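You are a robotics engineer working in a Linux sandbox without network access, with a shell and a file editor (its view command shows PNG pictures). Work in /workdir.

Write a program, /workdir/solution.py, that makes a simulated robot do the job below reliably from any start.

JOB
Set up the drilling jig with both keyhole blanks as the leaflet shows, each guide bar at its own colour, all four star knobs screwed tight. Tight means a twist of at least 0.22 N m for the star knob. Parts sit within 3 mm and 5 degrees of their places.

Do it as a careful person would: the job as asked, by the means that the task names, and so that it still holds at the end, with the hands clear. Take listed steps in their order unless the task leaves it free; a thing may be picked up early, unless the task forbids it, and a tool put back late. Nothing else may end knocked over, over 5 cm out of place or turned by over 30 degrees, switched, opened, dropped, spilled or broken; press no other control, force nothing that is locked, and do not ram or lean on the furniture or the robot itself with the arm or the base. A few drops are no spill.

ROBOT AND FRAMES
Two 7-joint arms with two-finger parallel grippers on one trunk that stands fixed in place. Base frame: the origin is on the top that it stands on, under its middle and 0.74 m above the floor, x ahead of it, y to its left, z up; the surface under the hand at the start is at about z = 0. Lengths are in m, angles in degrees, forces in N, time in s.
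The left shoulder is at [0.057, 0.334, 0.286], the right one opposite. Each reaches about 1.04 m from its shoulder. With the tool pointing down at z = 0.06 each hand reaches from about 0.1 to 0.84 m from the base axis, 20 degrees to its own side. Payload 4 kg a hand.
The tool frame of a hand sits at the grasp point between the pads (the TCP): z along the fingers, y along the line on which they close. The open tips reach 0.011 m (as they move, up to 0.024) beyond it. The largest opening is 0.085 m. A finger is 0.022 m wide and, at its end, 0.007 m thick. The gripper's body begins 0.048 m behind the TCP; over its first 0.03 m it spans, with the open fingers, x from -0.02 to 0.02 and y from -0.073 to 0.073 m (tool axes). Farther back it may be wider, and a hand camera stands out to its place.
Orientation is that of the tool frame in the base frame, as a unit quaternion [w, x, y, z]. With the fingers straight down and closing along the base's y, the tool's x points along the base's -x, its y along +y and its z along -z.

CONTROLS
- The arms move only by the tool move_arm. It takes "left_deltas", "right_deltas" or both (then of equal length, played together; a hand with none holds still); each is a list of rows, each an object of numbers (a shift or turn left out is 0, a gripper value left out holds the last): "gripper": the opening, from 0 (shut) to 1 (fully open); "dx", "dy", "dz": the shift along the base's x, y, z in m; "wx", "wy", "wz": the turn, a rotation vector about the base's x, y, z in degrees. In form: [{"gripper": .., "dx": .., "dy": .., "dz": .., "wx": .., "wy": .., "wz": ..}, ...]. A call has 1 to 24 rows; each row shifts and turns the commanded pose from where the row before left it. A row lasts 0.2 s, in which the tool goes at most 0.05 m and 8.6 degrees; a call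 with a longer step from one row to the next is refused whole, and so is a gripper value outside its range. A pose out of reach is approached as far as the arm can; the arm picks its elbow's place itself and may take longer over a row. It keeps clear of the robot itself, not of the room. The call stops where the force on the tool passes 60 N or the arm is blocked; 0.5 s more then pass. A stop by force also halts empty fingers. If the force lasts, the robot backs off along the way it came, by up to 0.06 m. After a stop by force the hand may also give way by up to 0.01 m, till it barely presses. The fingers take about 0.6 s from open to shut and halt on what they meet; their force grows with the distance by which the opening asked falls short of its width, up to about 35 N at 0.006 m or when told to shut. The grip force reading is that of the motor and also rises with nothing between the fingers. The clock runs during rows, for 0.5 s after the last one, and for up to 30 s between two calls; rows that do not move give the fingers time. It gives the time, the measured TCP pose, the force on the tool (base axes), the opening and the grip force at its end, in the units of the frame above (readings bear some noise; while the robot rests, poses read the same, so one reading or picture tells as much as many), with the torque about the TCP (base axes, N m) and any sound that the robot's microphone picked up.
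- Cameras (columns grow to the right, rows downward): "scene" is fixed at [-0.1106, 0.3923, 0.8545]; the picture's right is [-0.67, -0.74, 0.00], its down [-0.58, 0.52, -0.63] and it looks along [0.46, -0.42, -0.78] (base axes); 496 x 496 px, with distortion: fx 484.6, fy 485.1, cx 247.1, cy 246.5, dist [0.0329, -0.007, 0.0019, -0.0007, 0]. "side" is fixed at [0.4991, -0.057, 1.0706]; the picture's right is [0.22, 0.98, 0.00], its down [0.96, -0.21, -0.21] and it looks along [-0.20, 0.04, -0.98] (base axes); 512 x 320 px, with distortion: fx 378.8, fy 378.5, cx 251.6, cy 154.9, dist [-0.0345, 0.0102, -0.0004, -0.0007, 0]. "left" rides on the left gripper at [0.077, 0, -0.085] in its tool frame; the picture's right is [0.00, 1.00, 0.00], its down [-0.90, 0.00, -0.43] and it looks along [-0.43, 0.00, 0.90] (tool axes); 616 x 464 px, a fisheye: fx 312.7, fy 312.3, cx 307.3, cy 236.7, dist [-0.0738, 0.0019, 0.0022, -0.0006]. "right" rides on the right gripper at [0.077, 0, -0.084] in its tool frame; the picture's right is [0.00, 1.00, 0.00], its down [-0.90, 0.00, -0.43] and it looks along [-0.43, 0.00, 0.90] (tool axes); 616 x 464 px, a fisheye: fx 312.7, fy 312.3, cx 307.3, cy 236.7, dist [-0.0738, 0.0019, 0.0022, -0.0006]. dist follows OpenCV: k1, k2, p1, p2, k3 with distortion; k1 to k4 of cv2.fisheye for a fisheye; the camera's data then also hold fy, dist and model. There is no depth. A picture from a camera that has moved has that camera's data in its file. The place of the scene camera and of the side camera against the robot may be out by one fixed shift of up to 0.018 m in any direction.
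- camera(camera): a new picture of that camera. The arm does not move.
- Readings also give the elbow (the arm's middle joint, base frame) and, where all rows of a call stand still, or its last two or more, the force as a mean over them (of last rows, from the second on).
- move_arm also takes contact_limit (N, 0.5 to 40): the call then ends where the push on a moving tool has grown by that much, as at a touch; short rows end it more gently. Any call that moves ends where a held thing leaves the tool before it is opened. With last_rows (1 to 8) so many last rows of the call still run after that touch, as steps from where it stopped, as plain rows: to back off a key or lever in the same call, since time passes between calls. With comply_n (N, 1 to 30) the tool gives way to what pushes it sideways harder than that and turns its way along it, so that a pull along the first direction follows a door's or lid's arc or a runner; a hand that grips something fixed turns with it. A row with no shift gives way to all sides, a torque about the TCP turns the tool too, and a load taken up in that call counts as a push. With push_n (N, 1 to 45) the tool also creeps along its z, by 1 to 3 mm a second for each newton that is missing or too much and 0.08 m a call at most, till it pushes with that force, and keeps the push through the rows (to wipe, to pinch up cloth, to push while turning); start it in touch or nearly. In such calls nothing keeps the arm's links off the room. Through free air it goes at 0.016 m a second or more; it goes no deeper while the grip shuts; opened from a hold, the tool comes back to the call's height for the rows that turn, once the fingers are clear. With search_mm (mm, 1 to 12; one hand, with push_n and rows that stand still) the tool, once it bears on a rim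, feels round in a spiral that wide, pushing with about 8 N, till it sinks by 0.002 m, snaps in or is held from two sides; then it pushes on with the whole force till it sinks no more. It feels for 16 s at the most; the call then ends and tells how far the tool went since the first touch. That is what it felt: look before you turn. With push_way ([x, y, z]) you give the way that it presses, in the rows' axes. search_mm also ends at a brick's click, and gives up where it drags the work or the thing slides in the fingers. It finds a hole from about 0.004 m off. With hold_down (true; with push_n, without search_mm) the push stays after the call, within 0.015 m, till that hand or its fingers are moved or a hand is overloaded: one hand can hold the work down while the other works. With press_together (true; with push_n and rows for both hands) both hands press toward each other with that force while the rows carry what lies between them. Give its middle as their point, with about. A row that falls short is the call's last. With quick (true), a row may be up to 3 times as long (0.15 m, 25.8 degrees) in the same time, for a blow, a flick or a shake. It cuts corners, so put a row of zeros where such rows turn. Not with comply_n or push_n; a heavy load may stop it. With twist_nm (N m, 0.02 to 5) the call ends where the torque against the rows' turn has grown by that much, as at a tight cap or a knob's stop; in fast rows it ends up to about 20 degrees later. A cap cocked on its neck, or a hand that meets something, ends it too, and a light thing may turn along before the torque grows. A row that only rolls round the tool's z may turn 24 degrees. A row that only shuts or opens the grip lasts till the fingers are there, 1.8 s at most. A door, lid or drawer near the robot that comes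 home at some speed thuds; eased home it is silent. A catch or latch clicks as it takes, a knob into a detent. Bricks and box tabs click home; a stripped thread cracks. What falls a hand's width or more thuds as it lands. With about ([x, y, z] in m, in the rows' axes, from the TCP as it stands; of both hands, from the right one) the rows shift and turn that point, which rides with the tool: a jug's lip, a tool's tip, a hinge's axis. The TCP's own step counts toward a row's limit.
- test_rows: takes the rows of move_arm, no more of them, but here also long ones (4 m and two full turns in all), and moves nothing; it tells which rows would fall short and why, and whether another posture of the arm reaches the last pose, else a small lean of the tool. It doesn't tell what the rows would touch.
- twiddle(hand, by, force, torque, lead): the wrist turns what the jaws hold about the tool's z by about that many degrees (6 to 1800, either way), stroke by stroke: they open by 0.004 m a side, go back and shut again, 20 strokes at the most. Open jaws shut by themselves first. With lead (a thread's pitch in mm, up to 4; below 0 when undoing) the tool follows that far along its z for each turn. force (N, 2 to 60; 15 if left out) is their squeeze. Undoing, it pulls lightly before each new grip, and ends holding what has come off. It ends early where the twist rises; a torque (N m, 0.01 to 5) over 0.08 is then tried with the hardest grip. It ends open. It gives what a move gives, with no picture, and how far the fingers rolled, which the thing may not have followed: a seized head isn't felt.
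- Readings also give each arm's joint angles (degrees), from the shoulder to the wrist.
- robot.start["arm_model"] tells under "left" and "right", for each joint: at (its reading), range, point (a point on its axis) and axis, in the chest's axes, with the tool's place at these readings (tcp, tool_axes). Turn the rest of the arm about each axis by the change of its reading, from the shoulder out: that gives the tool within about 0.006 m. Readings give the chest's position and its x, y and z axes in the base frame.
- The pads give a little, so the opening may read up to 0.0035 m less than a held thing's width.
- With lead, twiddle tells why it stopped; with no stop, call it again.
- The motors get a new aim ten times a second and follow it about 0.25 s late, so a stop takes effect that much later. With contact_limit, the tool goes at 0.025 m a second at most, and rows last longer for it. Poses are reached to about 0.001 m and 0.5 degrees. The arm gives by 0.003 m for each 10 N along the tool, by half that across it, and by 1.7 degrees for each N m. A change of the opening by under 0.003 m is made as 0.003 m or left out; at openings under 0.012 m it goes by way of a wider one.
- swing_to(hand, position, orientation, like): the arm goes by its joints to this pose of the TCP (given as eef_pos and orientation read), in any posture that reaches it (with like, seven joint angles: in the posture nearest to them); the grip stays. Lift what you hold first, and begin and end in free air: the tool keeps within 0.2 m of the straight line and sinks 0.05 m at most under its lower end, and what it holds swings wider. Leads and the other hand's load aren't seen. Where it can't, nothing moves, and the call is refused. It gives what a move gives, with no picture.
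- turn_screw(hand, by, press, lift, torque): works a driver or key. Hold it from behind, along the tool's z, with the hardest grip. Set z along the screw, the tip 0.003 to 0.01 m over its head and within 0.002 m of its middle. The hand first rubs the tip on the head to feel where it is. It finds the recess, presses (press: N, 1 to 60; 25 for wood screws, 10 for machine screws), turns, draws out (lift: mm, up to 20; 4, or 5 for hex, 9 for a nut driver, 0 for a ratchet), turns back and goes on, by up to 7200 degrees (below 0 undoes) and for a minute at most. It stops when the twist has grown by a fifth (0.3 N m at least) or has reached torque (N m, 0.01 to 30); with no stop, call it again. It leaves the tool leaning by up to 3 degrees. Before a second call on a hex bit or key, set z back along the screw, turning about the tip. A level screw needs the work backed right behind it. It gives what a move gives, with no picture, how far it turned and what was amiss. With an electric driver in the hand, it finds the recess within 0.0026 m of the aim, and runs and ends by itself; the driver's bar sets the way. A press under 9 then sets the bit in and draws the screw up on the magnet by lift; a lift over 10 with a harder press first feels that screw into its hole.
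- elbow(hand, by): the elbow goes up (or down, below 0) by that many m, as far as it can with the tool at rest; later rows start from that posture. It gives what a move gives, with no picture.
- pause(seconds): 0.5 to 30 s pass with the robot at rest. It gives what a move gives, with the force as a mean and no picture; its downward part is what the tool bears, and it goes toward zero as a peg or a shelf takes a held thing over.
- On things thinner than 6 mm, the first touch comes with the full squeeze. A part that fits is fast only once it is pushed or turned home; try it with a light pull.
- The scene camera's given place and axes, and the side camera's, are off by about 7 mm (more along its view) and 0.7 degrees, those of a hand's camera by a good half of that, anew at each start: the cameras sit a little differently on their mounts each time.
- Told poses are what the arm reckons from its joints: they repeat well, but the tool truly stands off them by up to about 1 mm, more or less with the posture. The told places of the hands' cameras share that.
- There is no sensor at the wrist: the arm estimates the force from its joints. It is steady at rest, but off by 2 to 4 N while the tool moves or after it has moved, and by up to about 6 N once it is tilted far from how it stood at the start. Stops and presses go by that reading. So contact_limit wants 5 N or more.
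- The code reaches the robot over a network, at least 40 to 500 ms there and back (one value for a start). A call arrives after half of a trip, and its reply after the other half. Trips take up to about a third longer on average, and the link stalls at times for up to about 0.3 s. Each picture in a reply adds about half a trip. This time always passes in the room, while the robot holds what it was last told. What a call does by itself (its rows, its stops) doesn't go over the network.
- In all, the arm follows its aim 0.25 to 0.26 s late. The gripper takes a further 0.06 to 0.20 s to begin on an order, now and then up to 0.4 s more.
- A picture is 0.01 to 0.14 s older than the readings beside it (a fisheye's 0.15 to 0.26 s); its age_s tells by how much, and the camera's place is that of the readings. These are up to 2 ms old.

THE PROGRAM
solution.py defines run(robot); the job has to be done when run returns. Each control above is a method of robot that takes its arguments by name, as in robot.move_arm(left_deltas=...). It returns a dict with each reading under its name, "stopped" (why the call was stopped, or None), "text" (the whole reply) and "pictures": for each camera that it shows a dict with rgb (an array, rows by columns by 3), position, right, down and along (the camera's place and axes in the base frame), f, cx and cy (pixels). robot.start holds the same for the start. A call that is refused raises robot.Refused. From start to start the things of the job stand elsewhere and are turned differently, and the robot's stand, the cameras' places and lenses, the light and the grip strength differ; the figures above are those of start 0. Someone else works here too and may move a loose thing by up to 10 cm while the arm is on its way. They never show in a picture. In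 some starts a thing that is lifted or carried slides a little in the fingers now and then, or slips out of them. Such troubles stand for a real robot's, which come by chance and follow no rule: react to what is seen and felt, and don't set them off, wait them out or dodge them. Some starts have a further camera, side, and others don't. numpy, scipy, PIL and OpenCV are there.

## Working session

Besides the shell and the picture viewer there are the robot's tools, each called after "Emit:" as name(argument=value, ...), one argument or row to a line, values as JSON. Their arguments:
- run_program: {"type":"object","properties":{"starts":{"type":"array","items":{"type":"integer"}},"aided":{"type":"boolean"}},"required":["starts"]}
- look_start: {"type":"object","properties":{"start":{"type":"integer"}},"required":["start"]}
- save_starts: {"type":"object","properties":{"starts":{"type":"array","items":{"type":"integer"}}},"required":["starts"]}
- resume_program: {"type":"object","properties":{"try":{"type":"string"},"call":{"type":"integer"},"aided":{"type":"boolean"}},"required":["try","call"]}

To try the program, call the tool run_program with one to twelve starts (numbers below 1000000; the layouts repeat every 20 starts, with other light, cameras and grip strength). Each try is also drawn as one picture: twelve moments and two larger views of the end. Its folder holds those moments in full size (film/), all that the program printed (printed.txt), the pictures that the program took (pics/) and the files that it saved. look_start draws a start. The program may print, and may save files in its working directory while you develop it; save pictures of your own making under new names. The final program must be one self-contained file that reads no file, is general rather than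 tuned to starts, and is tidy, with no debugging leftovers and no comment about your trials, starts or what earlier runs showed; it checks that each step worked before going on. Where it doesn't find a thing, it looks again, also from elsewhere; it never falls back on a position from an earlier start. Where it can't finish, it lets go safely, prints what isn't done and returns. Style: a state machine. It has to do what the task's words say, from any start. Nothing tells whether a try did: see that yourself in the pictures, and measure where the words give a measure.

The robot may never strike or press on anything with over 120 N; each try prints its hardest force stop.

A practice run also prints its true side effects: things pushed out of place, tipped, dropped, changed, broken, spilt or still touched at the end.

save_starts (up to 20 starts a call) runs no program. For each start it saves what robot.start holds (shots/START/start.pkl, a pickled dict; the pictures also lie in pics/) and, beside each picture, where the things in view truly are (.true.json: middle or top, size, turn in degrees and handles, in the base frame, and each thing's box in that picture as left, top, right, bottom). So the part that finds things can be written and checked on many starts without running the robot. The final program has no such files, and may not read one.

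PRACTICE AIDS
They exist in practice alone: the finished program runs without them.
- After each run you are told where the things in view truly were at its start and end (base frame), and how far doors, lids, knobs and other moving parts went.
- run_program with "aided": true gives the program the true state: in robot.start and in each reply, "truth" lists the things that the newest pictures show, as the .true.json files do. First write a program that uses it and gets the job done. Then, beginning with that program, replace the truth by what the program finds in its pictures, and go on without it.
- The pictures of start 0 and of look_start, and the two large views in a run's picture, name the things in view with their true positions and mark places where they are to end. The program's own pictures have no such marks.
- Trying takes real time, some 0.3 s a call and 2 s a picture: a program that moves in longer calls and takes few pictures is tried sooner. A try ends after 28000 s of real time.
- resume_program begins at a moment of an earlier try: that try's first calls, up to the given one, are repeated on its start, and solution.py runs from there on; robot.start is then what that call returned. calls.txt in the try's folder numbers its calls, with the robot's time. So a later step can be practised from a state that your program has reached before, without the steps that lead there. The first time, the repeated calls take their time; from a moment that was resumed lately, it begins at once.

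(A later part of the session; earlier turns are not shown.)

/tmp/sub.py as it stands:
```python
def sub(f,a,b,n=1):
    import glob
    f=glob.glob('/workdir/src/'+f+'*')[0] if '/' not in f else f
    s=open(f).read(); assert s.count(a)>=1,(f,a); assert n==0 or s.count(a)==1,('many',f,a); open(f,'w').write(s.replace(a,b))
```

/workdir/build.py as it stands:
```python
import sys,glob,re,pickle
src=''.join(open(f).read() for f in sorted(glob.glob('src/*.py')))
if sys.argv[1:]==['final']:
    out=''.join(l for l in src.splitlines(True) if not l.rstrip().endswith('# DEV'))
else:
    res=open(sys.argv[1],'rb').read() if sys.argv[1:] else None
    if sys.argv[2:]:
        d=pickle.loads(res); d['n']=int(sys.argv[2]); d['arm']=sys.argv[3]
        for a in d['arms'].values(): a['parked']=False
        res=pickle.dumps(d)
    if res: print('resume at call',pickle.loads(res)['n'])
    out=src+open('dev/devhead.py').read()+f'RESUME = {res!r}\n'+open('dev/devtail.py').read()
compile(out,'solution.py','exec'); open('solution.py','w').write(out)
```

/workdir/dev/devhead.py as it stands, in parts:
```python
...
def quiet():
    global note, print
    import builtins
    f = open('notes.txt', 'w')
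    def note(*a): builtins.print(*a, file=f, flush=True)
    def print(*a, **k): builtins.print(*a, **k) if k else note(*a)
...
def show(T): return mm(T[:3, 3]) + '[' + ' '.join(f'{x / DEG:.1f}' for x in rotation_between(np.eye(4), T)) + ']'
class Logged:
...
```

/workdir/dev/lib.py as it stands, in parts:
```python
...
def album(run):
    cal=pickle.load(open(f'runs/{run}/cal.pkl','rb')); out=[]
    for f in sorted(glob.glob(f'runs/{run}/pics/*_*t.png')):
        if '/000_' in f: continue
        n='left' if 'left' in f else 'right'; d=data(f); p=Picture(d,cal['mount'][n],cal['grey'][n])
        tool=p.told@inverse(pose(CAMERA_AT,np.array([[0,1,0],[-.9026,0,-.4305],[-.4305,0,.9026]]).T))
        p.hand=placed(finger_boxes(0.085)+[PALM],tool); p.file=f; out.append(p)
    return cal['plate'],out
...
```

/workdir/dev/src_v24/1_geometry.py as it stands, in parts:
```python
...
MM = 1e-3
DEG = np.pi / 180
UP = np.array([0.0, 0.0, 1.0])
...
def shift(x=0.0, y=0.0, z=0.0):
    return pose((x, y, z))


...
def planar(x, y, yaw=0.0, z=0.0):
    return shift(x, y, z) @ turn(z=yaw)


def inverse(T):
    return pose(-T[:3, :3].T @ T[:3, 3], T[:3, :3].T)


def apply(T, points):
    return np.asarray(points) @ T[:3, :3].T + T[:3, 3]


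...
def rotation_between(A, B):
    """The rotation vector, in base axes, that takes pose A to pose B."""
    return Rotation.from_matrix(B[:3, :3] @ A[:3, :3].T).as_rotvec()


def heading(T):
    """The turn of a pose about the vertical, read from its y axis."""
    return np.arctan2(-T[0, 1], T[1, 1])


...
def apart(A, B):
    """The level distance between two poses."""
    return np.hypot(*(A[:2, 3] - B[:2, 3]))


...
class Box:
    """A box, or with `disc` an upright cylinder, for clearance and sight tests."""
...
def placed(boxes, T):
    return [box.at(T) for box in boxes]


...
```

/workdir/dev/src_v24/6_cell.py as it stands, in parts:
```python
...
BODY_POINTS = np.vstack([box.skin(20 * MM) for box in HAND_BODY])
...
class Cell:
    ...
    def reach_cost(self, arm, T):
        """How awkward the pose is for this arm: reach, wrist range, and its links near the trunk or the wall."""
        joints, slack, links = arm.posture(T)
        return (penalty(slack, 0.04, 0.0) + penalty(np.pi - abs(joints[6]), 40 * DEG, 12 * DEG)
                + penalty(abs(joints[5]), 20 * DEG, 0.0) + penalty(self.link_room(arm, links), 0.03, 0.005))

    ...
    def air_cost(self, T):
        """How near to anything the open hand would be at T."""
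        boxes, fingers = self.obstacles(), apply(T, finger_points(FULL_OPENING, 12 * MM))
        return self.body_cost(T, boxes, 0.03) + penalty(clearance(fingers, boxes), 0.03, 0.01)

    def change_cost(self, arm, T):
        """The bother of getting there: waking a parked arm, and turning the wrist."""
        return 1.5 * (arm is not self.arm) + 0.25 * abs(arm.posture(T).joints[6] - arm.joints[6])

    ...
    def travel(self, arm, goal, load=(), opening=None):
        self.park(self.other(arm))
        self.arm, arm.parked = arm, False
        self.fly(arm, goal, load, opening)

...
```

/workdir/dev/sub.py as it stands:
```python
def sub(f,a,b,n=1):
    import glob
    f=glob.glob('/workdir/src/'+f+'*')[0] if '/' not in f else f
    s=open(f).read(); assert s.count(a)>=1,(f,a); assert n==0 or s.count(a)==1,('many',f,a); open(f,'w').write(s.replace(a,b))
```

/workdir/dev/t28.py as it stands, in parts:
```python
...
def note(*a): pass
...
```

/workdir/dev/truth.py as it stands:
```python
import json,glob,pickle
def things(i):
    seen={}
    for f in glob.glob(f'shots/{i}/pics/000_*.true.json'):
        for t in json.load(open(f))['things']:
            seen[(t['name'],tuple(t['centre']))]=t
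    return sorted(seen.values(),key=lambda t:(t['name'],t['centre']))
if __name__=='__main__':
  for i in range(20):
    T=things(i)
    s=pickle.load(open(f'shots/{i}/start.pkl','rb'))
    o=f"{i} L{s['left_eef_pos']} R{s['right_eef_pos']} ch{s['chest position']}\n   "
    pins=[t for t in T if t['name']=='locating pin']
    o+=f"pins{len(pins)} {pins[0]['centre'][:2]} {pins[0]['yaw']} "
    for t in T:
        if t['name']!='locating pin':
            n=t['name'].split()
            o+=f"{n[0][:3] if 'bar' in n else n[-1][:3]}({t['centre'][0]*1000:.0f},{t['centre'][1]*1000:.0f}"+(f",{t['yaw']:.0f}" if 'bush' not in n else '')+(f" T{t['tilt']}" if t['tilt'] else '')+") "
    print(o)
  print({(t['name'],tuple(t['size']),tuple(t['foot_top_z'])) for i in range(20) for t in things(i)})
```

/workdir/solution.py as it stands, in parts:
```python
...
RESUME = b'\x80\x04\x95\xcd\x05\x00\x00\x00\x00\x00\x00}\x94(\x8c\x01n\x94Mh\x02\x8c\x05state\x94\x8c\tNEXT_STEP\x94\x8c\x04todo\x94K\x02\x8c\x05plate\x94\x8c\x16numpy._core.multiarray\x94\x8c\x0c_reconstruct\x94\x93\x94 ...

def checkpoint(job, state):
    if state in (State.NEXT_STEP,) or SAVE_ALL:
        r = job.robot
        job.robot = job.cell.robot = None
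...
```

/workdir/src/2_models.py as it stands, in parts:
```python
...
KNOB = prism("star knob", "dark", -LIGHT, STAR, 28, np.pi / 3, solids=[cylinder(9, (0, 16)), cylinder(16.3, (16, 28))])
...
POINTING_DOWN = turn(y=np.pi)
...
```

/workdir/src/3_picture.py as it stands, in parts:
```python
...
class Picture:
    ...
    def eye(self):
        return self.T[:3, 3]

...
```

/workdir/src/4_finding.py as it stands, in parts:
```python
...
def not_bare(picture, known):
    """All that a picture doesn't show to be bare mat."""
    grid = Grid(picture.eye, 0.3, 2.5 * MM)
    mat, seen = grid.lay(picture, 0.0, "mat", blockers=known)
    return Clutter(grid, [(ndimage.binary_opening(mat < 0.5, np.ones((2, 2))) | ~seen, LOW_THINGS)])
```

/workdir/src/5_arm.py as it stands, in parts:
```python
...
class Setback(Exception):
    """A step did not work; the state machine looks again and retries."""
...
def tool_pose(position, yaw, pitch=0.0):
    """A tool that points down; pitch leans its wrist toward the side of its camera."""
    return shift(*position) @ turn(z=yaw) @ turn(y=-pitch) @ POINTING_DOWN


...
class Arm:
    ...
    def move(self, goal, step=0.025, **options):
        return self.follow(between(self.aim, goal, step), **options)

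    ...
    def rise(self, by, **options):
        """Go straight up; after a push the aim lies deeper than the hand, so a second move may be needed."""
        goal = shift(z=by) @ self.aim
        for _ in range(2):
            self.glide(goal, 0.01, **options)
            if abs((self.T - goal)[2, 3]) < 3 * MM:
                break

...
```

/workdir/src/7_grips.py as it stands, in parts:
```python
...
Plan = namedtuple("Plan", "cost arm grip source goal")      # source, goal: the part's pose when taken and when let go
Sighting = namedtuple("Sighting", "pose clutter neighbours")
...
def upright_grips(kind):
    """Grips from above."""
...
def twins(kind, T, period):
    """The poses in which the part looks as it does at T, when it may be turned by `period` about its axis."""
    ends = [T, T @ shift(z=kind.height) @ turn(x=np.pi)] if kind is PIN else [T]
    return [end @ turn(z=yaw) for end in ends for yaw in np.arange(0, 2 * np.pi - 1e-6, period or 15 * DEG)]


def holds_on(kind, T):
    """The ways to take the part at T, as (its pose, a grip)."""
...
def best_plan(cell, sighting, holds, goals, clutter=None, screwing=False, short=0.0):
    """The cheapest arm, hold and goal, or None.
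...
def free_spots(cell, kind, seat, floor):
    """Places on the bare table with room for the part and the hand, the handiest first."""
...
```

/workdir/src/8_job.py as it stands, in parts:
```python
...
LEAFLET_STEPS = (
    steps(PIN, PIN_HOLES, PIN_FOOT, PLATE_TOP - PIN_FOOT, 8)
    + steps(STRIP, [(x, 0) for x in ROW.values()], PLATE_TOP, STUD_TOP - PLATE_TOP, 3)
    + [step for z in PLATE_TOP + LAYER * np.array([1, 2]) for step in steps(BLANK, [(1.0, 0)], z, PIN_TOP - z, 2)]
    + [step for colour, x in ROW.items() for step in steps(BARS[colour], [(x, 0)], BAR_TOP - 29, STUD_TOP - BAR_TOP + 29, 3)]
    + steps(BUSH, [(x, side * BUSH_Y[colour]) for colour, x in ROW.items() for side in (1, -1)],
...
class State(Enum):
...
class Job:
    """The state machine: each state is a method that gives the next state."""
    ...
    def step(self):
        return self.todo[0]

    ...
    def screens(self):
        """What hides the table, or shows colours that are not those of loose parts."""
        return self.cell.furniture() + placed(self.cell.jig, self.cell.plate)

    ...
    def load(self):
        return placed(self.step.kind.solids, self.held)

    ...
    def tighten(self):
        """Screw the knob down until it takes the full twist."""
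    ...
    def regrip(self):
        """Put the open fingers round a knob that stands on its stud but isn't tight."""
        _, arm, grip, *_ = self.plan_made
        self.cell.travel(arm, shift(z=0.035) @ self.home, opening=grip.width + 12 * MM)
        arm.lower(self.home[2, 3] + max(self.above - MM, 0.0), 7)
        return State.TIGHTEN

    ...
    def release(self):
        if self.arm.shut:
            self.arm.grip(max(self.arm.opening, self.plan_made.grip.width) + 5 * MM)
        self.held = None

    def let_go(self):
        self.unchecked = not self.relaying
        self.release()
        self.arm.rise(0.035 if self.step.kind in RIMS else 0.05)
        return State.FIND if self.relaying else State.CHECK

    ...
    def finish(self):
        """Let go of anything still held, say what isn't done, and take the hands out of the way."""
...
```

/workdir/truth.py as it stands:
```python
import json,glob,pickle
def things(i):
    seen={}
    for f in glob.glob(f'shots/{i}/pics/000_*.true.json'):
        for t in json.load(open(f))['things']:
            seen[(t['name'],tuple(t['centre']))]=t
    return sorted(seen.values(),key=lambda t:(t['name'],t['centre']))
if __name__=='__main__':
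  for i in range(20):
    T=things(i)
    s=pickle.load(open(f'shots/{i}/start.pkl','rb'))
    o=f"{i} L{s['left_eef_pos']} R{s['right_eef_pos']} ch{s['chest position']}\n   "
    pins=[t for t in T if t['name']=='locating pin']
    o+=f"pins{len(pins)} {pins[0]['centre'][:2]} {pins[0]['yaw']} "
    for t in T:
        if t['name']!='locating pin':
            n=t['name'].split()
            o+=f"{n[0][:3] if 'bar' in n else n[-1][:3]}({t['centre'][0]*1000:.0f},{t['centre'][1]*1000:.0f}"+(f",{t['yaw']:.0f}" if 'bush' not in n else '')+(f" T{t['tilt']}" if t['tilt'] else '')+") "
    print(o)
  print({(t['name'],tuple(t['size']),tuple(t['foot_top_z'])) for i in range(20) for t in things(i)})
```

```bash
cd /workdir; cat exp.py dev/e5.py; dev/lg 024_start77 640 654 200; dev/lg 024_start63 858 872 200
```

```text
import sys,glob
src=''.join(open(f).read() for f in sorted(glob.glob('src/*.py')))
out=src+open('dev/devhead.py').read()+'\ndef checkpoint(*a): pass\n'+open(sys.argv[1]).read()
compile(out,'solution.py','exec'); open('solution.py','w').write(out)
def run(robot):
    cell = Cell(robot); arm = cell.arms[1]
    def p(r): print(r['clock'], mm(r['right_eef_pos']), r['right_joint angles'], r['stopped'])
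    A = arm.joints; B = np.array([22.46, 60.449, 0.0, 94.744, -76.388, 78.469, 154.878]) * DEG
    B = arm.posture(shift(z=0.03) @ arm.forward(B)[0]).joints
    P = [arm.forward(j)[0] for j in np.linspace(A, B, 13)[1:]]
    print(robot.test_rows(right_deltas=arm.rows(P))['text'][:700])
    for j in np.linspace(A, B, 5)[1:]:
        try: arm.swing(arm.forward(j)[0], j); print(np.round(j / DEG), np.round(arm.joints / DEG))
        except Setback as e: print(np.round(j / DEG), e)
    T = arm.forward(B)[0]
    print(arm.move(T)); print(np.round(arm.joints / DEG), show(inverse(T) @ arm.T))
    robot.camera(camera='scene')
640 t=1820.8 right: 5rows dz=117.4 -> [594.1 -283.3 190.8] F [0.1 0.3 0.0] open 0.03 
641 t=1825.6 swing_to hand: right position: [0.471 -0.052 0.169]  -> [471.5 -51.7 169.2] F [0.8 -0.4 0.7] open 0.03 
642 t=1830.3 swing_to hand: right position: [0.267 0.072 0.15]  -> [267.4 72.1 149.6] F [1.5 -0.8 1.1] open 0.03 
643 t=1831.3 right: 1rows dz=-24.0 -> [267.4 71.9 125.8] F [0.8 -0.7 1.6] open 0.03 
645 camera right
646 t=1834.3 right: 1rows dy=0.5 dz=-8.2 -> [267.3 71.9 117.0] F [0.5 0.5 2.1] open 0.03 
647 t=1836.1 right: 6rows dz=-20.7 contact_limit: 8 -> [267.0 71.8 111.0] F [-0.4 -0.7 1.5] open 0.03 
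648 t=1853.7 right: 2rows push_n: 12 push_way: [0 0 -1] search_mm: 4 -> [267.2 72.0 110.1] F [1.9 1.6 10.3] open 0.03 
649 t=1855.1 right: 4rows dz=-13.5 contact_limit: 8 -> [267.2 72.0 110.0] F [1.9 1.5 1.9] open 0.03 
650 t=1862.4 right: 2rows push_n: 12 push_way: [0 0 -1] search_mm: 4 -> [267.1 72.3 109.9] F [1.3 -1.1 1.9] open 0.03 
651 t=1863.8 right: 4rows dz=-13.3 contact_limit: 8 -> [267.2 72.3 109.9] F [1.1 -0.9 2.0] open 0.03 
652 t=1873.6 right: 2rows push_n: 12 push_way: [0 0 -1] search_mm: 4 -> [266.9 72.3 109.3] F [0.5 -1.5 1.6] open 0.03 
653 t=1875.0 right: 4rows dz=-12.7 contact_limit: 8 -> [266.9 72.3 109.3] F [0.7 -1.1 1.5] open 0.03 
654 t=1876.7 right: 5rows dz=50.0 contact_limit: 30 -> [266.9 72.3 109.4] F [0.6 -0.4 0.5] open 0.03 
858 t=2288.3 left: 3rows dz=30.0 -> [481.2 394.7 71.1] F [1.3 0.9 -0.5] open 0.03 
859 t=2289.9 left: 4rows dz=76.6 -> [481.3 394.9 148.6] F [0.9 0.1 -0.5] open 0.03 
860 t=2299.4 swing_to hand: left position: [0.36 0.007 0.148]  -> [360.3 6.6 147.7] F [0.9 -0.2 -0.4] open 0.03 
861 t=2300.5 left: 1rows dz=-23.6 -> [360.4 6.3 124.5] F [-1.6 1.2 0.0] open 0.03 
863 camera left
864 t=2303.5 left: 1rows dz=-8.4 -> [360.1 6.8 115.7] F [0.2 1.7 2.1] open 0.03 
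865 t=2305.0 left: 6rows dz=-20.8 contact_limit: 8 -> [361.0 7.8 109.4] F [0.8 0.5 2.5] open 0.03 
866 t=2312.8 left: 2rows push_n: 12 push_way: [0 0 -1] search_mm: 4 -> [360.8 7.9 109.1] F [0.4 1.1 2.8] open 0.03 
867 t=2314.2 left: 4rows dz=-14.0 contact_limit: 8 -> [360.8 7.9 109.1] F [0.5 0.8 2.5] open 0.03 
868 t=2321.8 left: 2rows push_n: 12 push_way: [0 0 -1] search_mm: 4 -> [360.6 8.0 108.9] F [1.1 0.6 1.7] open 0.0304 
869 t=2323.2 left: 4rows dz=-13.8 contact_limit: 8 -> [360.6 8.0 108.9] F [1.0 0.7 1.6] open 0.0304 
870 t=2340.6 left: 2rows push_n: 12 push_way: [0 0 -1] search_mm: 4 -> [360.6 8.0 107.9] F [-0.6 -1.7 7.7] open 0.0304 
871 t=2342.0 left: 4rows dz=-12.8 contact_limit: 8 -> [360.6 7.9 107.9] F [0.9 1.3 1.7] open 0.0304 
872 t=2343.7 left: 5rows dz=50.0 contact_limit: 30 -> [360.7 7.8 108.1] F [0.8 1.0 1.3] open 0.03 
```

```bash
cd /workdir; cat > dev/mk6.py <<'E'
# mk6.py RUN CK CALL ARM : resume with a knob in the hand over its seat; afterwards go round all knobs again
import sys,pickle
run,ck,call,arm=sys.argv[1:5]
d=pickle.load(open(f'runs/{run}/ck{ck}.pkl','rb')); d['n']=int(call); d['arm']=arm
open('dev/e6.py','w').write(f'''RESUME = {pickle.dumps(d)!r}
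def run(robot):
    robot = Logged(robot); quiet(); job = Job(robot); d = pickle.loads(RESUME); c = job.cell
    robot.n = d['n']; c.plate, c.leaflets = d['plate'], [Box(*b) for b in d['leaflets']]
    for a in c.arms:
        a.__dict__.update(d['arms'][a.name]); a.parked = a.name != d['arm']
        if a.name == d['arm']: c.arm = a
    while len(job.todo) > d['todo']:
        s = job.todo.pop(0); c.jig = c.jig + placed(s.kind.solids, s.seat)
    arm = c.arm; arm.shut = True; job.surveys = 1
    grip = upright_grips(KNOB)[0]; job.held = inverse(grip.tool)
    seat = c.plate @ job.step.seat
    goal = planar(*seat[:2, 3], heading(arm.T @ job.held), seat[2, 3])
    job.plan_made = Plan(0, arm, grip, goal, goal)
    job.run(State.LINE_UP)
    c.jig = c.jig[:-8]
    for s in LEAFLET_STEPS[-4:]:
        seat = c.plate @ s.seat
        job.todo = [s]; job.plan_made = p = best_plan(c, Sighting(seat, None, []), [(T, grip) for T in twins(KNOB, seat, 0)], twins(KNOB, seat, 0), screwing=True)
        job.home = p.arm.plate @ inverse(c.plate) @ p.goal @ grip.tool; job.above = 0
        job.regrip(); job.tighten(); job.let_go()
    job.todo = []; job.finish()
''')
E
python3 dev/mk6.py 024_start77 18 643 right; python3 exp.py dev/e6.py
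```

```text
(no output)
```

Emit:
resume_program(
  try="runs/024_start77",
  call=643,
)

```text
start 77: the program ran to its end; ended at 2494 s after 144 calls; force stops 0; side effects: none; picture: runs/026_start77/film.png
truly, at the start (base frame, m): locating pin middle [0.462, 0.111, 0.028], turned -90.0 degrees; locating pin middle [0.462, 0.075, 0.028], turned -90.0 degrees; locating pin middle [0.462, 0.039, 0.028], turned -90.0 degrees; locating pin middle [0.498, 0.111, 0.028], turned -90.0 degrees; locating pin middle [0.498, 0.075, 0.028], turned -90.0 degrees; locating pin middle [0.498, 0.039, 0.028], turned -90.0 degrees; backing strip middle [0.22, -0.25, 0.005], turned -90.0 degrees; keyhole blank middle [0.3, 0.183, 0.023], turned -90.0 degrees; blue guide bar middle [0.315, -0.279, 0.014], turned -107.0 degrees; drill bush middle [0.368, 0.11, 0.011], turned -97.0 degrees; drill bush middle [0.497, -0.273, 0.011], turned -103.0 degrees; backing strip middle [0.067, -0.167, 0.005], turned 52.0 degrees; keyhole blank middle [0.3, 0.307, 0.023], turned 90.0 degrees; red guide bar middle [0.418, -0.29, 0.014], turned -68.0 degrees; drill bush middle [0.178, -0.156, 0.011], turned 169.0 degrees; drill bush middle [0.465, -0.016, 0.011], turned -28.0 degrees
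truly, at the end (base frame, m): locating pin middle [0.244, -0.055, 0.028], turned -91.0 degrees; locating pin middle [0.244, 0.035, 0.028], turned -75.0 degrees; locating pin middle [0.386, 0.047, 0.028], turned -120.0 degrees; locating pin middle [0.386, -0.01, 0.028], turned -90.0 degrees; locating pin middle [0.386, -0.067, 0.028], turned -75.0 degrees; locating pin middle [0.242, -0.01, 0.028], turned -84.0 degrees; backing strip middle [0.361, -0.011, 0.023], turned -90.0 degrees; keyhole blank middle [0.316, -0.01, 0.033], turned -90.0 degrees; blue guide bar middle [0.268, -0.01, 0.042], turned -90.0 degrees; drill bush middle [0.362, -0.057, 0.058], turned -111.0 degrees; drill bush middle [0.268, -0.048, 0.058], turned -61.0 degrees; backing strip middle [0.267, -0.01, 0.023], turned 90.0 degrees; keyhole blank middle [0.317, -0.011, 0.042], turned -90.0 degrees; red guide bar middle [0.361, -0.011, 0.042], turned -90.0 degrees; drill bush middle [0.362, 0.034, 0.059], turned -158.0 degrees; drill bush middle [0.267, 0.027, 0.058], turned -36.0 degrees
```

```bash
cd /workdir; cut -c1-150 runs/026_start77/notes.txt; cat runs/026_start77/printed.txt | tail -5; grep twiddle runs/026_start77/log.txt | tail -4 | cut -c1-400
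```

```text
   at seat [-0.1 0.5 0.3] 1.00 70 open 30.0 call 646
   down [0.0 0.1 0.2] [-0.2 -0.4 12.0] F [-0.3  0.   2.3]
   down [0.0 0.1 0.2] [-0.2 -0.4 12.0] F [-0.3 -0.1  2.2]
   turned [-0.0 -0.4 11.5] q7 -54
   pulled [-0.0 -0.4 11.6]
   felt 7.7 True
   twiddle [-0.2 -0.3 5.1] 990.0 None
   twiddle [-0.2 -0.4 3.2] 720.0 None
   twiddle [-0.3 -0.2 2.6] 296.0 the twist at the wrist rose to the torque asked for
   felt 0.8 True
== 19 star knob call 666
no star knob is known of; looking over the table again
   star knob [474.1 303.8 0.0][0.0 0.0 65.2] 0.95 1
   studied 3 [474.1 304.1 14.3] tilt 0 level 0.3 0.91
   plan left cost 0.7 grip [-0.0 0.0 41.8][0.0 -0.0 0.0]
   again [0.4 -0.1 0.0][0.0 0.0 0.0] 0.96 1
   gripped 30.0 off [-0.3 -0.1 -0.2][0.1 0.1 0.1]
   at seat [-0.3 -0.4 0.0] 0.99 125 open 30.0 call 736
   down [0.3 -0.0 -0.2] [-0.4 0.2 11.2] F [ 1.5 -0.5 -0.1]
   down [0.3 -0.0 -0.2] [-0.3 -0.0 11.2] F [ 1.3 -0.3 -0.2]
   turned [-0.2 -1.2 10.9] q7 44
   pulled [-0.4 0.2 15.1]
START_THREAD: the thread hasn't caught
   recover call 741 at [266.1 -91.5 114.1][0.5 -0.1 44.9] open 30.0
   at seat [-0.4 -0.4 -0.0] 1.00 126 open 30.0 call 746
   down [-0.2 0.3 -0.3] [-1.2 -0.9 7.8] F [ 1.4  0.4 -0.1]
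   turned [1.0 0.5 7.0] q7 44
   pulled [1.0 0.5 7.0]
   twiddle [0.2 -0.8 5.4] 860.0 None
   twiddle [0.0 -0.9 3.9] 720.0 None
   twiddle [-1.0 -1.4 3.2] 449.0 the twist at the wrist rose to the torque asked for
   felt 1.2 True
   twiddle [-0.1 -0.6 0.4] 1.0 the twist at the wrist rose to the torque asked for
   twiddle [0.5 -0.7 -0.6] 1.0 the twist at the wrist rose to the torque asked for
   twiddle [-0.8 -1.0 0.1] 36.0 the twist at the wrist rose to the torque asked for
   twiddle [0.1 -0.8 0.2] 21.0 the twist at the wrist rose to the torque asked for
767 t=2420.2 twiddle {'hand': 'left', 'by': 1800, 'force': 25, 'torque': 0.45, 'lead': 1.25} -> [361.0 72.2 99.2] F [3.4, -0.8, -0.5] M [0.0, 0.39, 0.13] open 0.0475 q [38.7, 28.7, -1.9, 113.0, 0.9, 38.4, -66.8] 
772 t=2439.1 twiddle {'hand': 'left', 'by': 1800, 'force': 25, 'torque': 0.45, 'lead': 1.25} -> [361.6 -91.9 98.2] F [2.2, -0.1, -2.1] M [-0.19, 0.31, -0.01] open 0.0497 q [54.3, 40.6, 0.0, 88.4, -0.1, 51.0, -68.8] 
777 t=2461.3 twiddle {'hand': 'left', 'by': 1800, 'force': 25, 'torque': 0.45, 'lead': 1.25} -> [266.3 71.8 98.9] F [2.8, -2.1, -1.7] M [0.16, 0.37, -0.03] open 0.0499 q [43.0, 23.3, -10.4, 124.7, 7.7, 32.5, -45.3] 
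782 t=2482.2 twiddle {'hand': 'left', 'by': 1800, 'force': 25, 'torque': 0.45, 'lead': 1.25} -> [267.2 -92.0 99.0] F [2.7, -0.6, -0.5] M [0.08, 0.26, 0.02] open 0.0499 q [58.3, 35.9, -8.0, 98.7, 6.5, 45.5, -57.0] 
```

```bash
cd /workdir; python3 - <<'E'
import sys; sys.path.insert(0,'dev')
from sub import sub
sub('8','arm.move(shift(z=8 * MM) @ arm.aim, MM, contact_limit=12)','arm.move(shift(z=11 * MM) @ arm.aim, MM, contact_limit=12)')
E
dev/lg 024_start63 746 750 150; python3 build.py runs/024_start63/ck16.pkl 748 right
```

```text
746 t=1707.1 right: 3rows dz=60.4 -> [510.9 -96.9 132.8] F [1.5 1.0 -2.9] open 0.03 
747 t=1708.6 swing_to hand: right position: [0.361 0.172 0.132]  -> [492.1 -32.0 133.0] F [-2.7 7.1 -1.1] open 0.0 
748 t=1710.0 right: 1rows g=0.41176470588235287 -> [496.9 -40.7 132.3] F [1.0 1.0 -1.4] open 0.0348 
749 t=1712.9 right: 5rows dz=50.0 contact_limit: 30 -> [497.0 -40.7 183.1] F [1.4 0.9 -2.4] open 0.0348 
750 t=1715.0 swing_to hand: right position: [0.49 -0.089 0.145]  -> [490.6 -89.2 145.1] F [1.6 2.0 -1.3] open 0.0348 
resume at call 748
```

Emit:
resume_program(
  try="runs/024_start63",
  call=748,
)

```text
start 63: the program ran to its end; ended at 2239 s after 250 calls; force stops 0; side effects: none; picture: runs/027_start63/film.png
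truly, at the start (base frame, m): locating pin middle [0.462, 0.211, 0.028], turned -90.0 degrees; locating pin middle [0.462, 0.175, 0.028], turned -90.0 degrees; locating pin middle [0.462, 0.139, 0.028], turned -90.0 degrees; locating pin middle [0.498, 0.211, 0.028], turned -90.0 degrees; locating pin middle [0.498, 0.175, 0.028], turned -90.0 degrees; locating pin middle [0.498, 0.139, 0.028], turned -90.0 degrees; backing strip middle [0.149, -0.174, 0.005], turned -101.0 degrees; keyhole blank middle [0.3, 0.283, 0.023], turned -90.0 degrees; blue guide bar middle [0.337, -0.148, 0.014], turned -92.0 degrees; drill bush middle [0.439, 0.111, 0.008], turned 91.0 degrees; drill bush middle [0.504, -0.15, 0.011], turned 16.0 degrees; backing strip middle [0.23, -0.176, 0.005], turned -96.0 degrees; keyhole blank middle [0.3, 0.407, 0.023], turned 90.0 degrees; red guide bar middle [0.397, -0.163, 0.014], turned -92.0 degrees; drill bush middle [0.44, -0.055, 0.011], turned -69.0 degrees; drill bush middle [0.439, -0.134, 0.011], turned 101.0 degrees
truly, at the end (base frame, m): locating pin middle [0.242, 0.09, 0.028], turned -119.0 degrees; locating pin middle [0.244, 0.045, 0.028], turned -119.0 degrees; locating pin middle [0.386, 0.033, 0.028], turned -105.0 degrees; locating pin middle [0.385, 0.147, 0.028], turned -30.0 degrees; locating pin middle [0.387, 0.09, 0.028], turned -105.0 degrees; locating pin middle [0.244, 0.135, 0.028], turned -105.0 degrees; backing strip middle [0.267, 0.09, 0.023], turned -90.0 degrees; keyhole blank middle [0.316, 0.09, 0.033], turned -90.0 degrees; blue guide bar middle [0.267, 0.09, 0.043], turned -90.0 degrees; drill bush middle [0.362, 0.134, 0.058], turned 71.0 degrees; drill bush middle [0.267, 0.128, 0.059], turned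 66.0 degrees; backing strip middle [0.362, 0.091, 0.023], turned -90.0 degrees; keyhole blank middle [0.317, 0.089, 0.042], turned -90.0 degrees; red guide bar middle [0.361, 0.09, 0.043], turned -90.0 degrees; drill bush middle [0.268, 0.054, 0.058], turned -44.0 degrees; drill bush middle [0.427, -0.115, 0.008], turned 32.0 degrees
left 4 cpu 134
```

```bash
cd /workdir; cut -c1-170 runs/027_start63/notes.txt | grep -v "^   star knob.* 0\.[0-3]. 1"; sed -n '/== 13/,/== 16/p' runs/024_start63/notes.txt | cut -c1-170
```

```text
== 16 star knob call 788
   star knob [418.7 321.6 0.0][0.0 0.0 35.7] 0.97 1
   plan left cost 0.3 grip [-0.0 0.0 41.8][0.0 -0.0 0.0]
   again [0.0 0.3 0.0][0.0 0.0 0.0] 0.99 1
   gripped 30.0 off [-0.3 0.1 0.0][-0.0 0.0 -0.1]
LINE_UP: the hand fell short
   recover call 804 at [360.4 169.2 135.7][0.3 -0.3 -134.7] open 30.0
LINE_UP: the hand fell short
   recover call 806 at [360.9 170.2 134.0][1.0 -0.0 -134.8] open 30.4
LINE_UP: the hand fell short
   recover call 808 at [360.5 170.5 133.0][-0.1 0.3 -134.4] open 30.4
SET_DOWN: stopped on the way: stopped in row 6 (left hand): the held thing left the tool; the commanded pose is now the measured one
   recover call 812 at [419.4 321.1 100.6][-0.3 0.1 -84.3] open 0.0
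   star knob [403.1 263.2 8.5][72.9 22.2 -74.3] 0.80 1
   star knob [402.4 263.4 8.5][72.8 22.5 -74.0] 0.96 1
   studied 3 [396.7 251.5 13.2] tilt 70 level 0.0 0.97
   plan left cost 1.9 grip [-12.2 7.0 31.9][-12.3 -45.9 -28.3] relay to [453.5 310.0 0.0][-0.0 -0.0 -120.0]
   again [0.4 0.8 -0.1][0.0 0.0 0.0] 0.86 1
PICK: the fingers met something
   recover call 844 at [393.2 239.9 36.6][22.6 14.4 -113.9] open 41.6
   star knob [402.4 263.5 8.5][72.8 22.5 -74.0] 0.93 1
   studied 3 [396.7 251.6 13.2] tilt 70 level 0.0 0.95
   plan left cost 3.6 grip [-10.4 6.0 37.5][-12.3 -45.9 -28.3] relay to [479.6 304.1 0.0][-0.0 -0.0 -90.0]
   again [0.4 0.8 -0.1][0.0 0.0 0.0] 0.90 1
PICK: the fingers met something
   recover call 871 at [390.4 234.4 36.4][22.9 14.3 -114.2] open 41.2
   star knob [402.4 263.6 8.5][72.8 22.5 -74.0] 0.96 1
   studied 3 [396.7 251.7 13.2] tilt 70 level 0.0 0.99
   plan left cost 3.1 grip [-12.3 7.1 31.3][-10.5 -39.1 -28.8] relay to [460.1 310.5 0.0][-0.0 -0.0 -120.0]
   again [0.5 0.6 0.3][0.0 0.0 0.0] 0.91 1
PICK: the fingers met something
   recover call 896 at [392.2 240.4 47.1][29.8 18.8 -112.3] open 40.8
   star knob [402.4 263.7 8.5][72.8 22.5 -74.0] 0.94 1
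   studied 3 [396.7 251.5 13.2] tilt 70 level 0.0 0.96
   plan left cost 4.0 grip [-10.5 6.1 36.9][-10.5 -39.1 -28.8] relay to [455.9 318.5 0.0][-0.0 -0.0 -120.0]
   again [0.2 0.3 0.1][0.0 0.0 0.0] 0.93 1
PICK: the fingers met something
   recover call 923 at [390.4 235.3 45.7][30.0 18.3 -112.8] open 41.6
   star knob [402.4 263.5 8.5][72.8 22.5 -74.0] 0.93 1
   studied 3 [396.7 251.6 13.2] tilt 70 level 0.0 0.95
   plan left cost 3.0 grip [-12.3 7.1 30.5][-69.1 18.5 135.6] relay to [459.1 319.0 0.0][-0.0 -0.0 -90.0]
   again [0.4 0.8 -0.2][1.3 -0.8 -0.6] 0.83 1
   gripped 34.1 off [0.4 -0.0 -0.4][-0.1 -0.0 -0.1]
   set down [-0.2 0.0 0.4]
   star knob [459.0 318.3 0.0][0.0 0.0 30.0] 0.95 1
   studied 3 [458.4 318.3 14.0] tilt 0 level 0.0 0.90
   plan left cost 0.7 grip [-0.0 0.0 41.8][0.0 -0.0 0.0]
   again [0.0 0.0 0.0][0.0 0.0 0.0] 0.98 1
   gripped 30.0 off [-0.3 0.2 0.4][-0.1 0.1 -0.2]
LINE_UP: the hand fell short
   recover call 985 at [360.6 169.3 134.5][1.2 0.3 -134.5] open 30.0
LINE_UP: the hand fell short
   recover call 987 at [360.7 170.2 133.4][0.6 -0.0 -134.7] open 30.0
   set down [0.2 -0.1 -0.6]
Not done: star knob, star knob, star knob, star knob
== 13 drill bush call 535
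   drill bush [439.2 -135.7 0.0][0.0 0.0 0.0] 1.13 1
   studied 3 [439.2 -135.4 10.5] tilt 0 level 0.0 1.02
   plan left cost 2.3 grip [-0.0 0.0 35.1][0.0 -0.0 0.0]
   again [-0.2 0.2 0.0][0.0 0.0 1.6] 1.00 1
   gripped 16.0 off [-0.0 0.3 -0.6][0.0 -0.1 0.0]
LINE_UP: stopped on the way: stopped in row 3 (left hand): the held thing left the tool; the commanded pose is now the measured one
   recover call 559 at [439.5 -135.5 124.6][-0.1 -0.0 -132.8] open 0.0
   drill bush [457.4 -146.8 7.6][19.1 88.5 -19.1] 0.97 1
   studied 3 [467.3 -151.2 7.9] tilt 90 level 0.3 0.94
   plan right cost 6.4 grip [-20.0 -0.0 24.7][-108.3 -0.0 143.8]
   again [0.0 1.0 -1.5][0.0 0.0 0.0] 0.99 1
   gripped 16.0 off [-0.7 0.3 0.4][-0.1 -0.1 -0.0]
LINE_UP: swing_to was refused: it found no way there; nothing moved
   recover call 592 at [368.9 -203.7 281.2][-0.0 0.1 -77.1] open 16.0
LINE_UP: swing_to was refused: it found no way there; nothing moved
   recover call 593 at [368.9 -203.7 281.2][-0.0 0.1 -77.1] open 16.0
   set down [0.1 -0.2 -1.2]
   drill bush [456.9 -147.1 7.6][20.9 88.2 -20.9] 0.94 1
   studied 3 [466.3 -151.8 7.6] tilt 90 level 0.0 0.94
   plan right cost 7.2 grip [-20.3 -0.0 26.2][-99.3 -0.0 150.1]
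   again [0.0 0.4 -1.9][0.0 0.0 0.0] 1.00 1
   gripped 15.6 off [0.6 -0.7 0.0][0.0 0.1 -0.1]
LINE_UP: swing_to was refused: it found no way there; nothing moved
   recover call 624 at [479.5 -157.1 118.8][31.0 -7.4 150.7] open 15.6
LINE_UP: swing_to was refused: it found no way there; nothing moved
   recover call 626 at [478.8 -157.1 167.8][31.0 -7.6 150.6] open 15.6
   at seat [0.2 0.9 0.4] 0.94 98 open 15.6 call 631
   down [0.2 -0.1 0.2] [0.1 0.9 2.4] F [0.8 1.4 1.3]
   felt 0.2 True
== 14 drill bush call 640
   drill bush [505.1 -150.8 0.0][0.0 0.0 2.2] 1.02 1
   drill bush [504.7 -150.5 0.0][0.0 0.0 8.2] 1.13 1
   studied 3 [504.4 -150.5 10.5] tilt 0 level 0.0 1.04
   plan right cost 2.3 grip [-0.0 0.0 35.1][0.0 -0.0 0.0]
   again [0.0 0.0 0.0][0.0 0.0 8.2] 0.98 1
   gripped 15.6 off [0.1 -0.4 0.7][0.1 0.1 -0.0]
   at seat [-0.1 0.1 0.3] 0.94 139 open 15.6 call 673
   down [0.1 0.3 0.1] [0.5 -0.9 5.4] F [ 1.3  0.8 -2.1]
   high 5.2
   felt 0.6 True
== 15 drill bush call 682
   drill bush [440.5 -54.5 0.0][0.0 0.0 -8.2] 1.03 1
   drill bush [440.5 -54.8 0.0][0.0 0.0 6.0] 1.12 1
   studied 3 [440.5 -54.8 10.5] tilt 0 level 0.0 1.02
   plan right cost 2.3 grip [-0.0 0.0 35.1][0.0 -0.0 0.0]
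   again [-0.0 -0.3 0.0][0.0 0.0 22.9] 0.97 1
   gripped 15.6 off [0.4 -0.1 0.2][0.2 0.0 0.2]
   at seat [0.1 -0.0 0.2] 0.99 140 open 15.6 call 715
   down [-0.0 -0.0 0.4] [0.7 0.2 0.4] F [ 0.3 -1.   6.7]
   felt 0.2 True
== 16 star knob call 722
```

View /workdir/runs/027_start63/film.png

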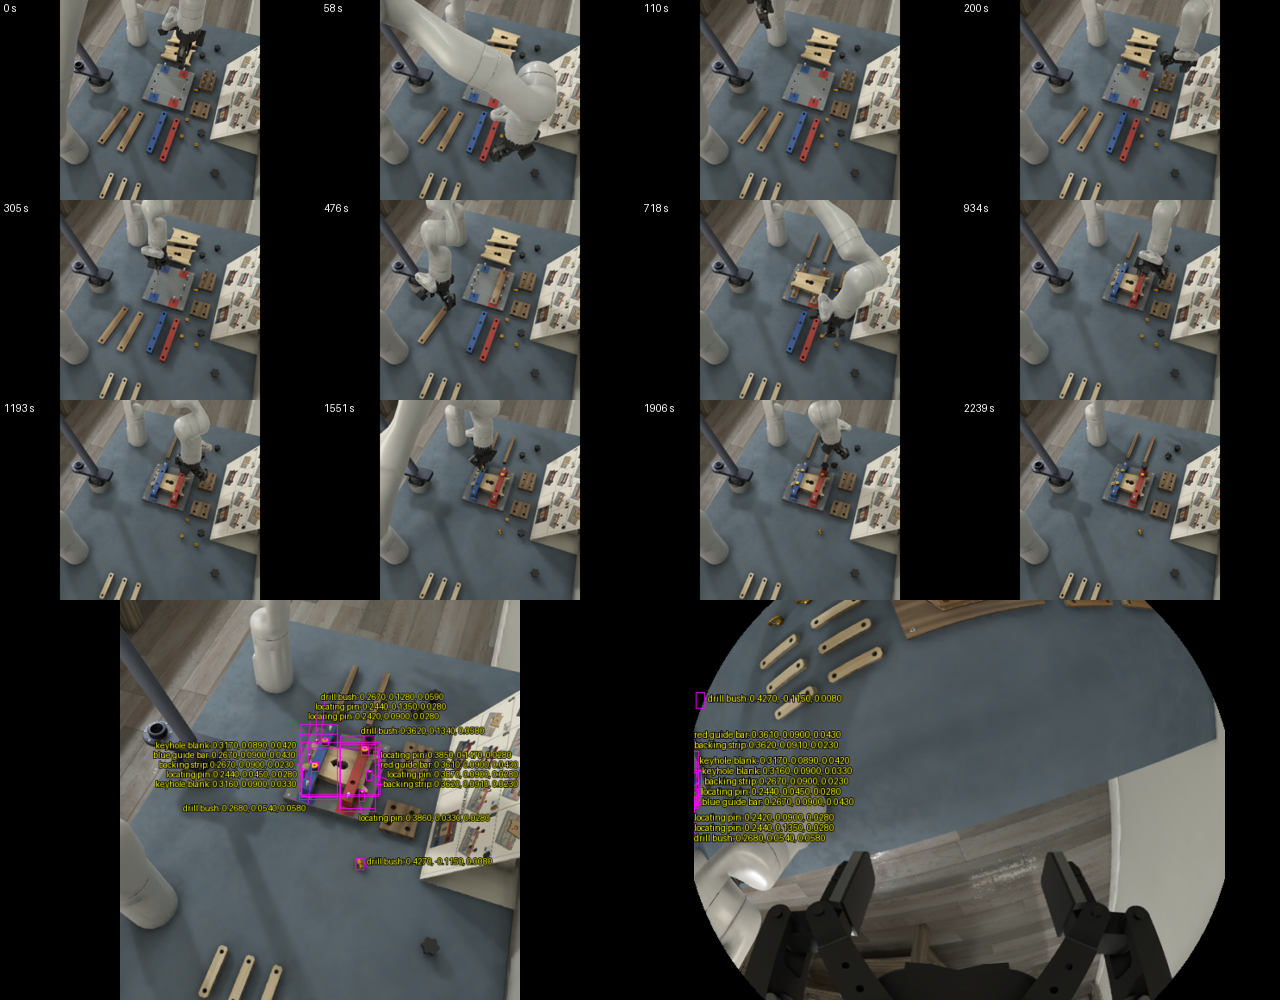

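```bash
cd /workdir; cat > dev/mk7.py <<'E'
# mk7.py RUN CK COUNT TILT: drop COUNT parts of the step's kind from a tilted hand, then do the job
import sys,pickle
run,ck,count,tilt=sys.argv[1:5]
d=pickle.load(open(f'runs/{run}/ck{ck}.pkl','rb')); print(d['n'])
open('dev/e7.py','w').write(f'''RESUME = {pickle.dumps(d)!r}
class Dropper(Job):
    left = {count}; used = []
    def plan(self):
        if not self.left: return Job.plan(self)
        T = self.sighting.pose; kind = self.step.kind
        holds = [(s, g) for s, g in holds_on(kind, T) if -31 < rotation_between(np.eye(4), g.tool @ POINTING_DOWN)[1] / DEG < -29]
        self.plan_made = best_plan(self.cell, self.sighting, holds, twins(kind, T, kind.period), self.sighting.clutter)
        if not self.plan_made: raise Setback('no tilted grip')
        self.relaying = False
        return State.PICK
    def line_up(self):
        if not self.left: return Job.line_up(self)
        c, arm, kind = self.cell, self.arm, self.step.kind
        floors = [not_bare(p, self.screens()) for p in self.album[-8:]]
        spots = [s for f in floors for s in free_spots(c, kind, c.plate, f) if all(apart(s, u) > 0.1 for u in self.used)]
        opts = []
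        for s in spots:
            for yaw in np.arange(0, 360, 20) * DEG:
                T = tool_pose(s[:3, 3] + 0.1 * UP, yaw, (30 - {tilt}) * DEG)
                opts.append((c.reach_cost(arm, T) + c.change_cost(arm, T) + c.air_cost(T) + 100 * (apply(T, BODY_POINTS)[:, 2].min() < 0.025), T))
        for cost, T in sorted(opts, key=lambda o: o[0])[:6]:
            try: c.travel(arm, T, self.load()); break
            except Setback as e: note('drop', cost, e)
        note('dropping', show(arm.T @ self.held), 'tilt', np.arccos((arm.T @ self.held)[2, 2]) / DEG)
        self.used.append(T); self.release(); arm.call('pause', seconds=1.5); arm.rise(0.08)
        self.left -= 1; self.setbacks = 0
        if not self.left:
            self.mishap = True; return State.SURVEY
        return State.FIND
def run(robot):
    robot = Logged(robot); quiet(); job = Dropper(robot); d = pickle.loads(RESUME); c = job.cell
    robot.n = d['n']; c.plate, c.leaflets = d['plate'], [Box(*b) for b in d['leaflets']]
    for a in c.arms:
        a.__dict__.update(d['arms'][a.name])
        if a.name == d['arm']: c.arm = a
    while len(job.todo) > d['todo']:
        s = job.todo.pop(0); c.jig = c.jig + placed(s.kind.solids, s.seat)
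    job.run(State.SURVEY)
''')
E
python3 dev/mk7.py 024_start70 16 3 130; python3 exp.py dev/e7.py; dev/nv 024_start70 200; python3 - <<'E'
import sys;sys.path.insert(0,'dev')
from lib import *
for p in (30,-30): print(p, rotation_between(np.eye(4), tool_pose((0,0,0),0,p*DEG)@POINTING_DOWN)/DEG)
E
```

```text
498
30 [  0. -30.   0.]
-30 [ 0. 30.  0.]
```

Emit:
resume_program(
  try="runs/024_start70",
  call=498,
)

```text
start 70: the program ran to its end; ended at 2841 s after 520 calls; force stops 0; side effects: none; picture: runs/028_start70/film.png
truly, at the start (base frame, m): locating pin middle [0.462, 0.211, 0.028], turned -90.0 degrees; locating pin middle [0.462, 0.175, 0.028], turned -90.0 degrees; locating pin middle [0.462, 0.139, 0.028], turned -90.0 degrees; locating pin middle [0.498, 0.211, 0.028], turned -90.0 degrees; locating pin middle [0.498, 0.175, 0.028], turned -90.0 degrees; locating pin middle [0.498, 0.139, 0.028], turned -90.0 degrees; backing strip middle [0.066, -0.147, 0.005], turned -128.0 degrees; keyhole blank middle [0.3, 0.283, 0.023], turned -90.0 degrees; blue guide bar middle [0.342, -0.15, 0.014], turned -90.0 degrees; drill bush middle [0.409, -0.321, 0.011], turned 175.0 degrees; drill bush middle [0.189, 0.16, 0.011], turned -145.0 degrees; backing strip middle [0.243, -0.173, 0.005], turned -65.0 degrees; keyhole blank middle [0.3, 0.407, 0.023], turned 90.0 degrees; red guide bar middle [0.398, -0.185, 0.014], turned -80.0 degrees; drill bush middle [0.333, -0.028, 0.011], turned -146.0 degrees; drill bush middle [0.427, 0.194, 0.011], turned 173.0 degrees
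truly, at the end (base frame, m): locating pin middle [0.244, 0.135, 0.028], turned -120.0 degrees; locating pin middle [0.386, 0.033, 0.028], turned -120.0 degrees; locating pin middle [0.386, 0.148, 0.028], turned -30.0 degrees; locating pin middle [0.386, 0.09, 0.028], turned -105.0 degrees; locating pin middle [0.242, 0.09, 0.028], turned -119.0 degrees; locating pin middle [0.244, 0.045, 0.028], turned -119.0 degrees; backing strip middle [0.267, 0.09, 0.023], turned -90.0 degrees; keyhole blank middle [0.315, 0.091, 0.033], turned -90.0 degrees; blue guide bar middle [0.267, 0.09, 0.042], turned -90.0 degrees; drill bush middle [0.267, 0.053, 0.058], turned -118.0 degrees; drill bush middle [0.362, 0.136, 0.058], turned -160.0 degrees; backing strip middle [0.361, 0.091, 0.023], turned -90.0 degrees; keyhole blank middle [0.316, 0.092, 0.042], turned -90.0 degrees; red guide bar middle [0.361, 0.091, 0.042], turned -90.0 degrees; drill bush middle [0.267, 0.127, 0.058], turned -125.0 degrees; drill bush middle [0.362, 0.046, 0.058], turned 172.0 degrees
```

```bash
cd /workdir; cut -c1-150 runs/028_start70/notes.txt | grep -vE "^   (star knob|again|gripped|at seat|twiddle|turned|pulled)"
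```

```text
== 16 star knob call 537
   plan left cost 4.7 grip [-5.8 0.0 44.2][0.0 -30.0 0.0]
drop 100.01831027226028 stopped on the way: stopped in row 2 (left hand): the arm was blocked; the commanded pose is now the measured one
drop 100.0275041822266 stopped on the way: stopped in row 12 (left hand): the arm was blocked; the commanded pose is now the measured one
dropping [377.4 -185.4 123.5][-162.9 -0.3 75.9] tilt 130.00574410243152
   plan left cost 4.4 grip [-5.8 0.0 44.2][0.0 -30.0 0.0]
drop 100.05325615530658 stopped on the way: stopped in row 4 (left hand): the arm was blocked (forearm on something outside); the commanded pose is no
dropping [502.0 -233.8 125.4][163.3 -0.2 -75.5] tilt 130.35931904340856
   plan left cost 4.7 grip [-5.8 0.0 44.2][0.0 -30.0 0.0]
dropping [642.7 417.9 123.2][-140.7 51.0 66.0] tilt 129.8321325963437
   studied 3 [473.5 -141.1 13.4] tilt 0 level -0.6 0.93
   plan left cost 0.5 grip [-0.0 0.0 41.8][0.0 -0.0 0.0]
   down [0.1 -0.2 -0.1] [-0.2 -1.7 7.1] F [-0.4 -5.4  1. ]
   felt 0.7 True
== 17 star knob call 736
   studied 3 [375.4 -171.8 13.2] tilt 70 level 0.0 0.85
   plan left cost 1.6 grip [-11.7 6.8 32.3][-69.1 18.5 135.6] relay to [293.8 -110.4 0.0][-0.0 -0.0 -150.0]
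   set down [0.3 0.3 -0.4]
   studied 3 [293.5 -109.1 14.0] tilt 0 level 0.0 0.92
   plan left cost 0.7 grip [-0.0 0.0 41.8][0.0 -0.0 0.0]
   down [-0.1 0.2 0.3] [0.7 -0.7 7.7] F [ 1.3 -3.8  1.4]
   felt 0.4 True
== 18 star knob call 809
   studied 3 [632.6 461.4 14.0] tilt 180 level 0.0 0.91
   plan left cost 3.3 grip [-10.9 6.3 4.4][-32.6 -121.6 -17.0] relay to [448.2 332.1 14.7][104.8 0.0 -90.7]
   set down [-0.3 0.5 0.8]
   studied 3 [436.2 326.9 14.7] tilt 90 level 0.0 0.92
   plan right cost 5.0 grip [-11.4 6.6 34.8][-9.2 -34.2 -29.1] relay to [482.5 281.6 0.0][0.0 0.0 30.0]
   set down [0.4 -0.2 0.2]
   studied 3 [482.8 281.2 14.0] tilt 0 level 0.0 0.90
   plan left cost 2.4 grip [-0.0 0.0 41.8][0.0 -0.0 0.0]
   down [-0.0 -0.2 -0.2] [1.0 -0.2 7.3] F [ 0.4 -2.9  1. ]
   felt 0.6 True
== 19 star knob call 935
   studied 3 [542.3 -320.3 13.2] tilt 70 level 0.0 0.98
   plan right cost 3.4 grip [-11.7 6.8 33.2][-10.5 -39.1 -28.8] relay to [298.2 -116.9 0.0][-0.0 -0.0 -150.0]
   set down [-0.9 -0.1 0.7]
   studied 3 [297.5 -117.3 14.4] tilt 0 level 0.4 0.93
   plan right cost 0.6 grip [-0.0 0.0 41.8][0.0 -0.0 0.0]
   down [0.3 0.2 -0.0] [0.7 0.0 7.8] F [-0.9 -0.4  3.8]
   felt 0.4 True
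```

```bash
cd /workdir; python3 build.py; cp -r src dev/src_v29
```

```text
(no output)
```

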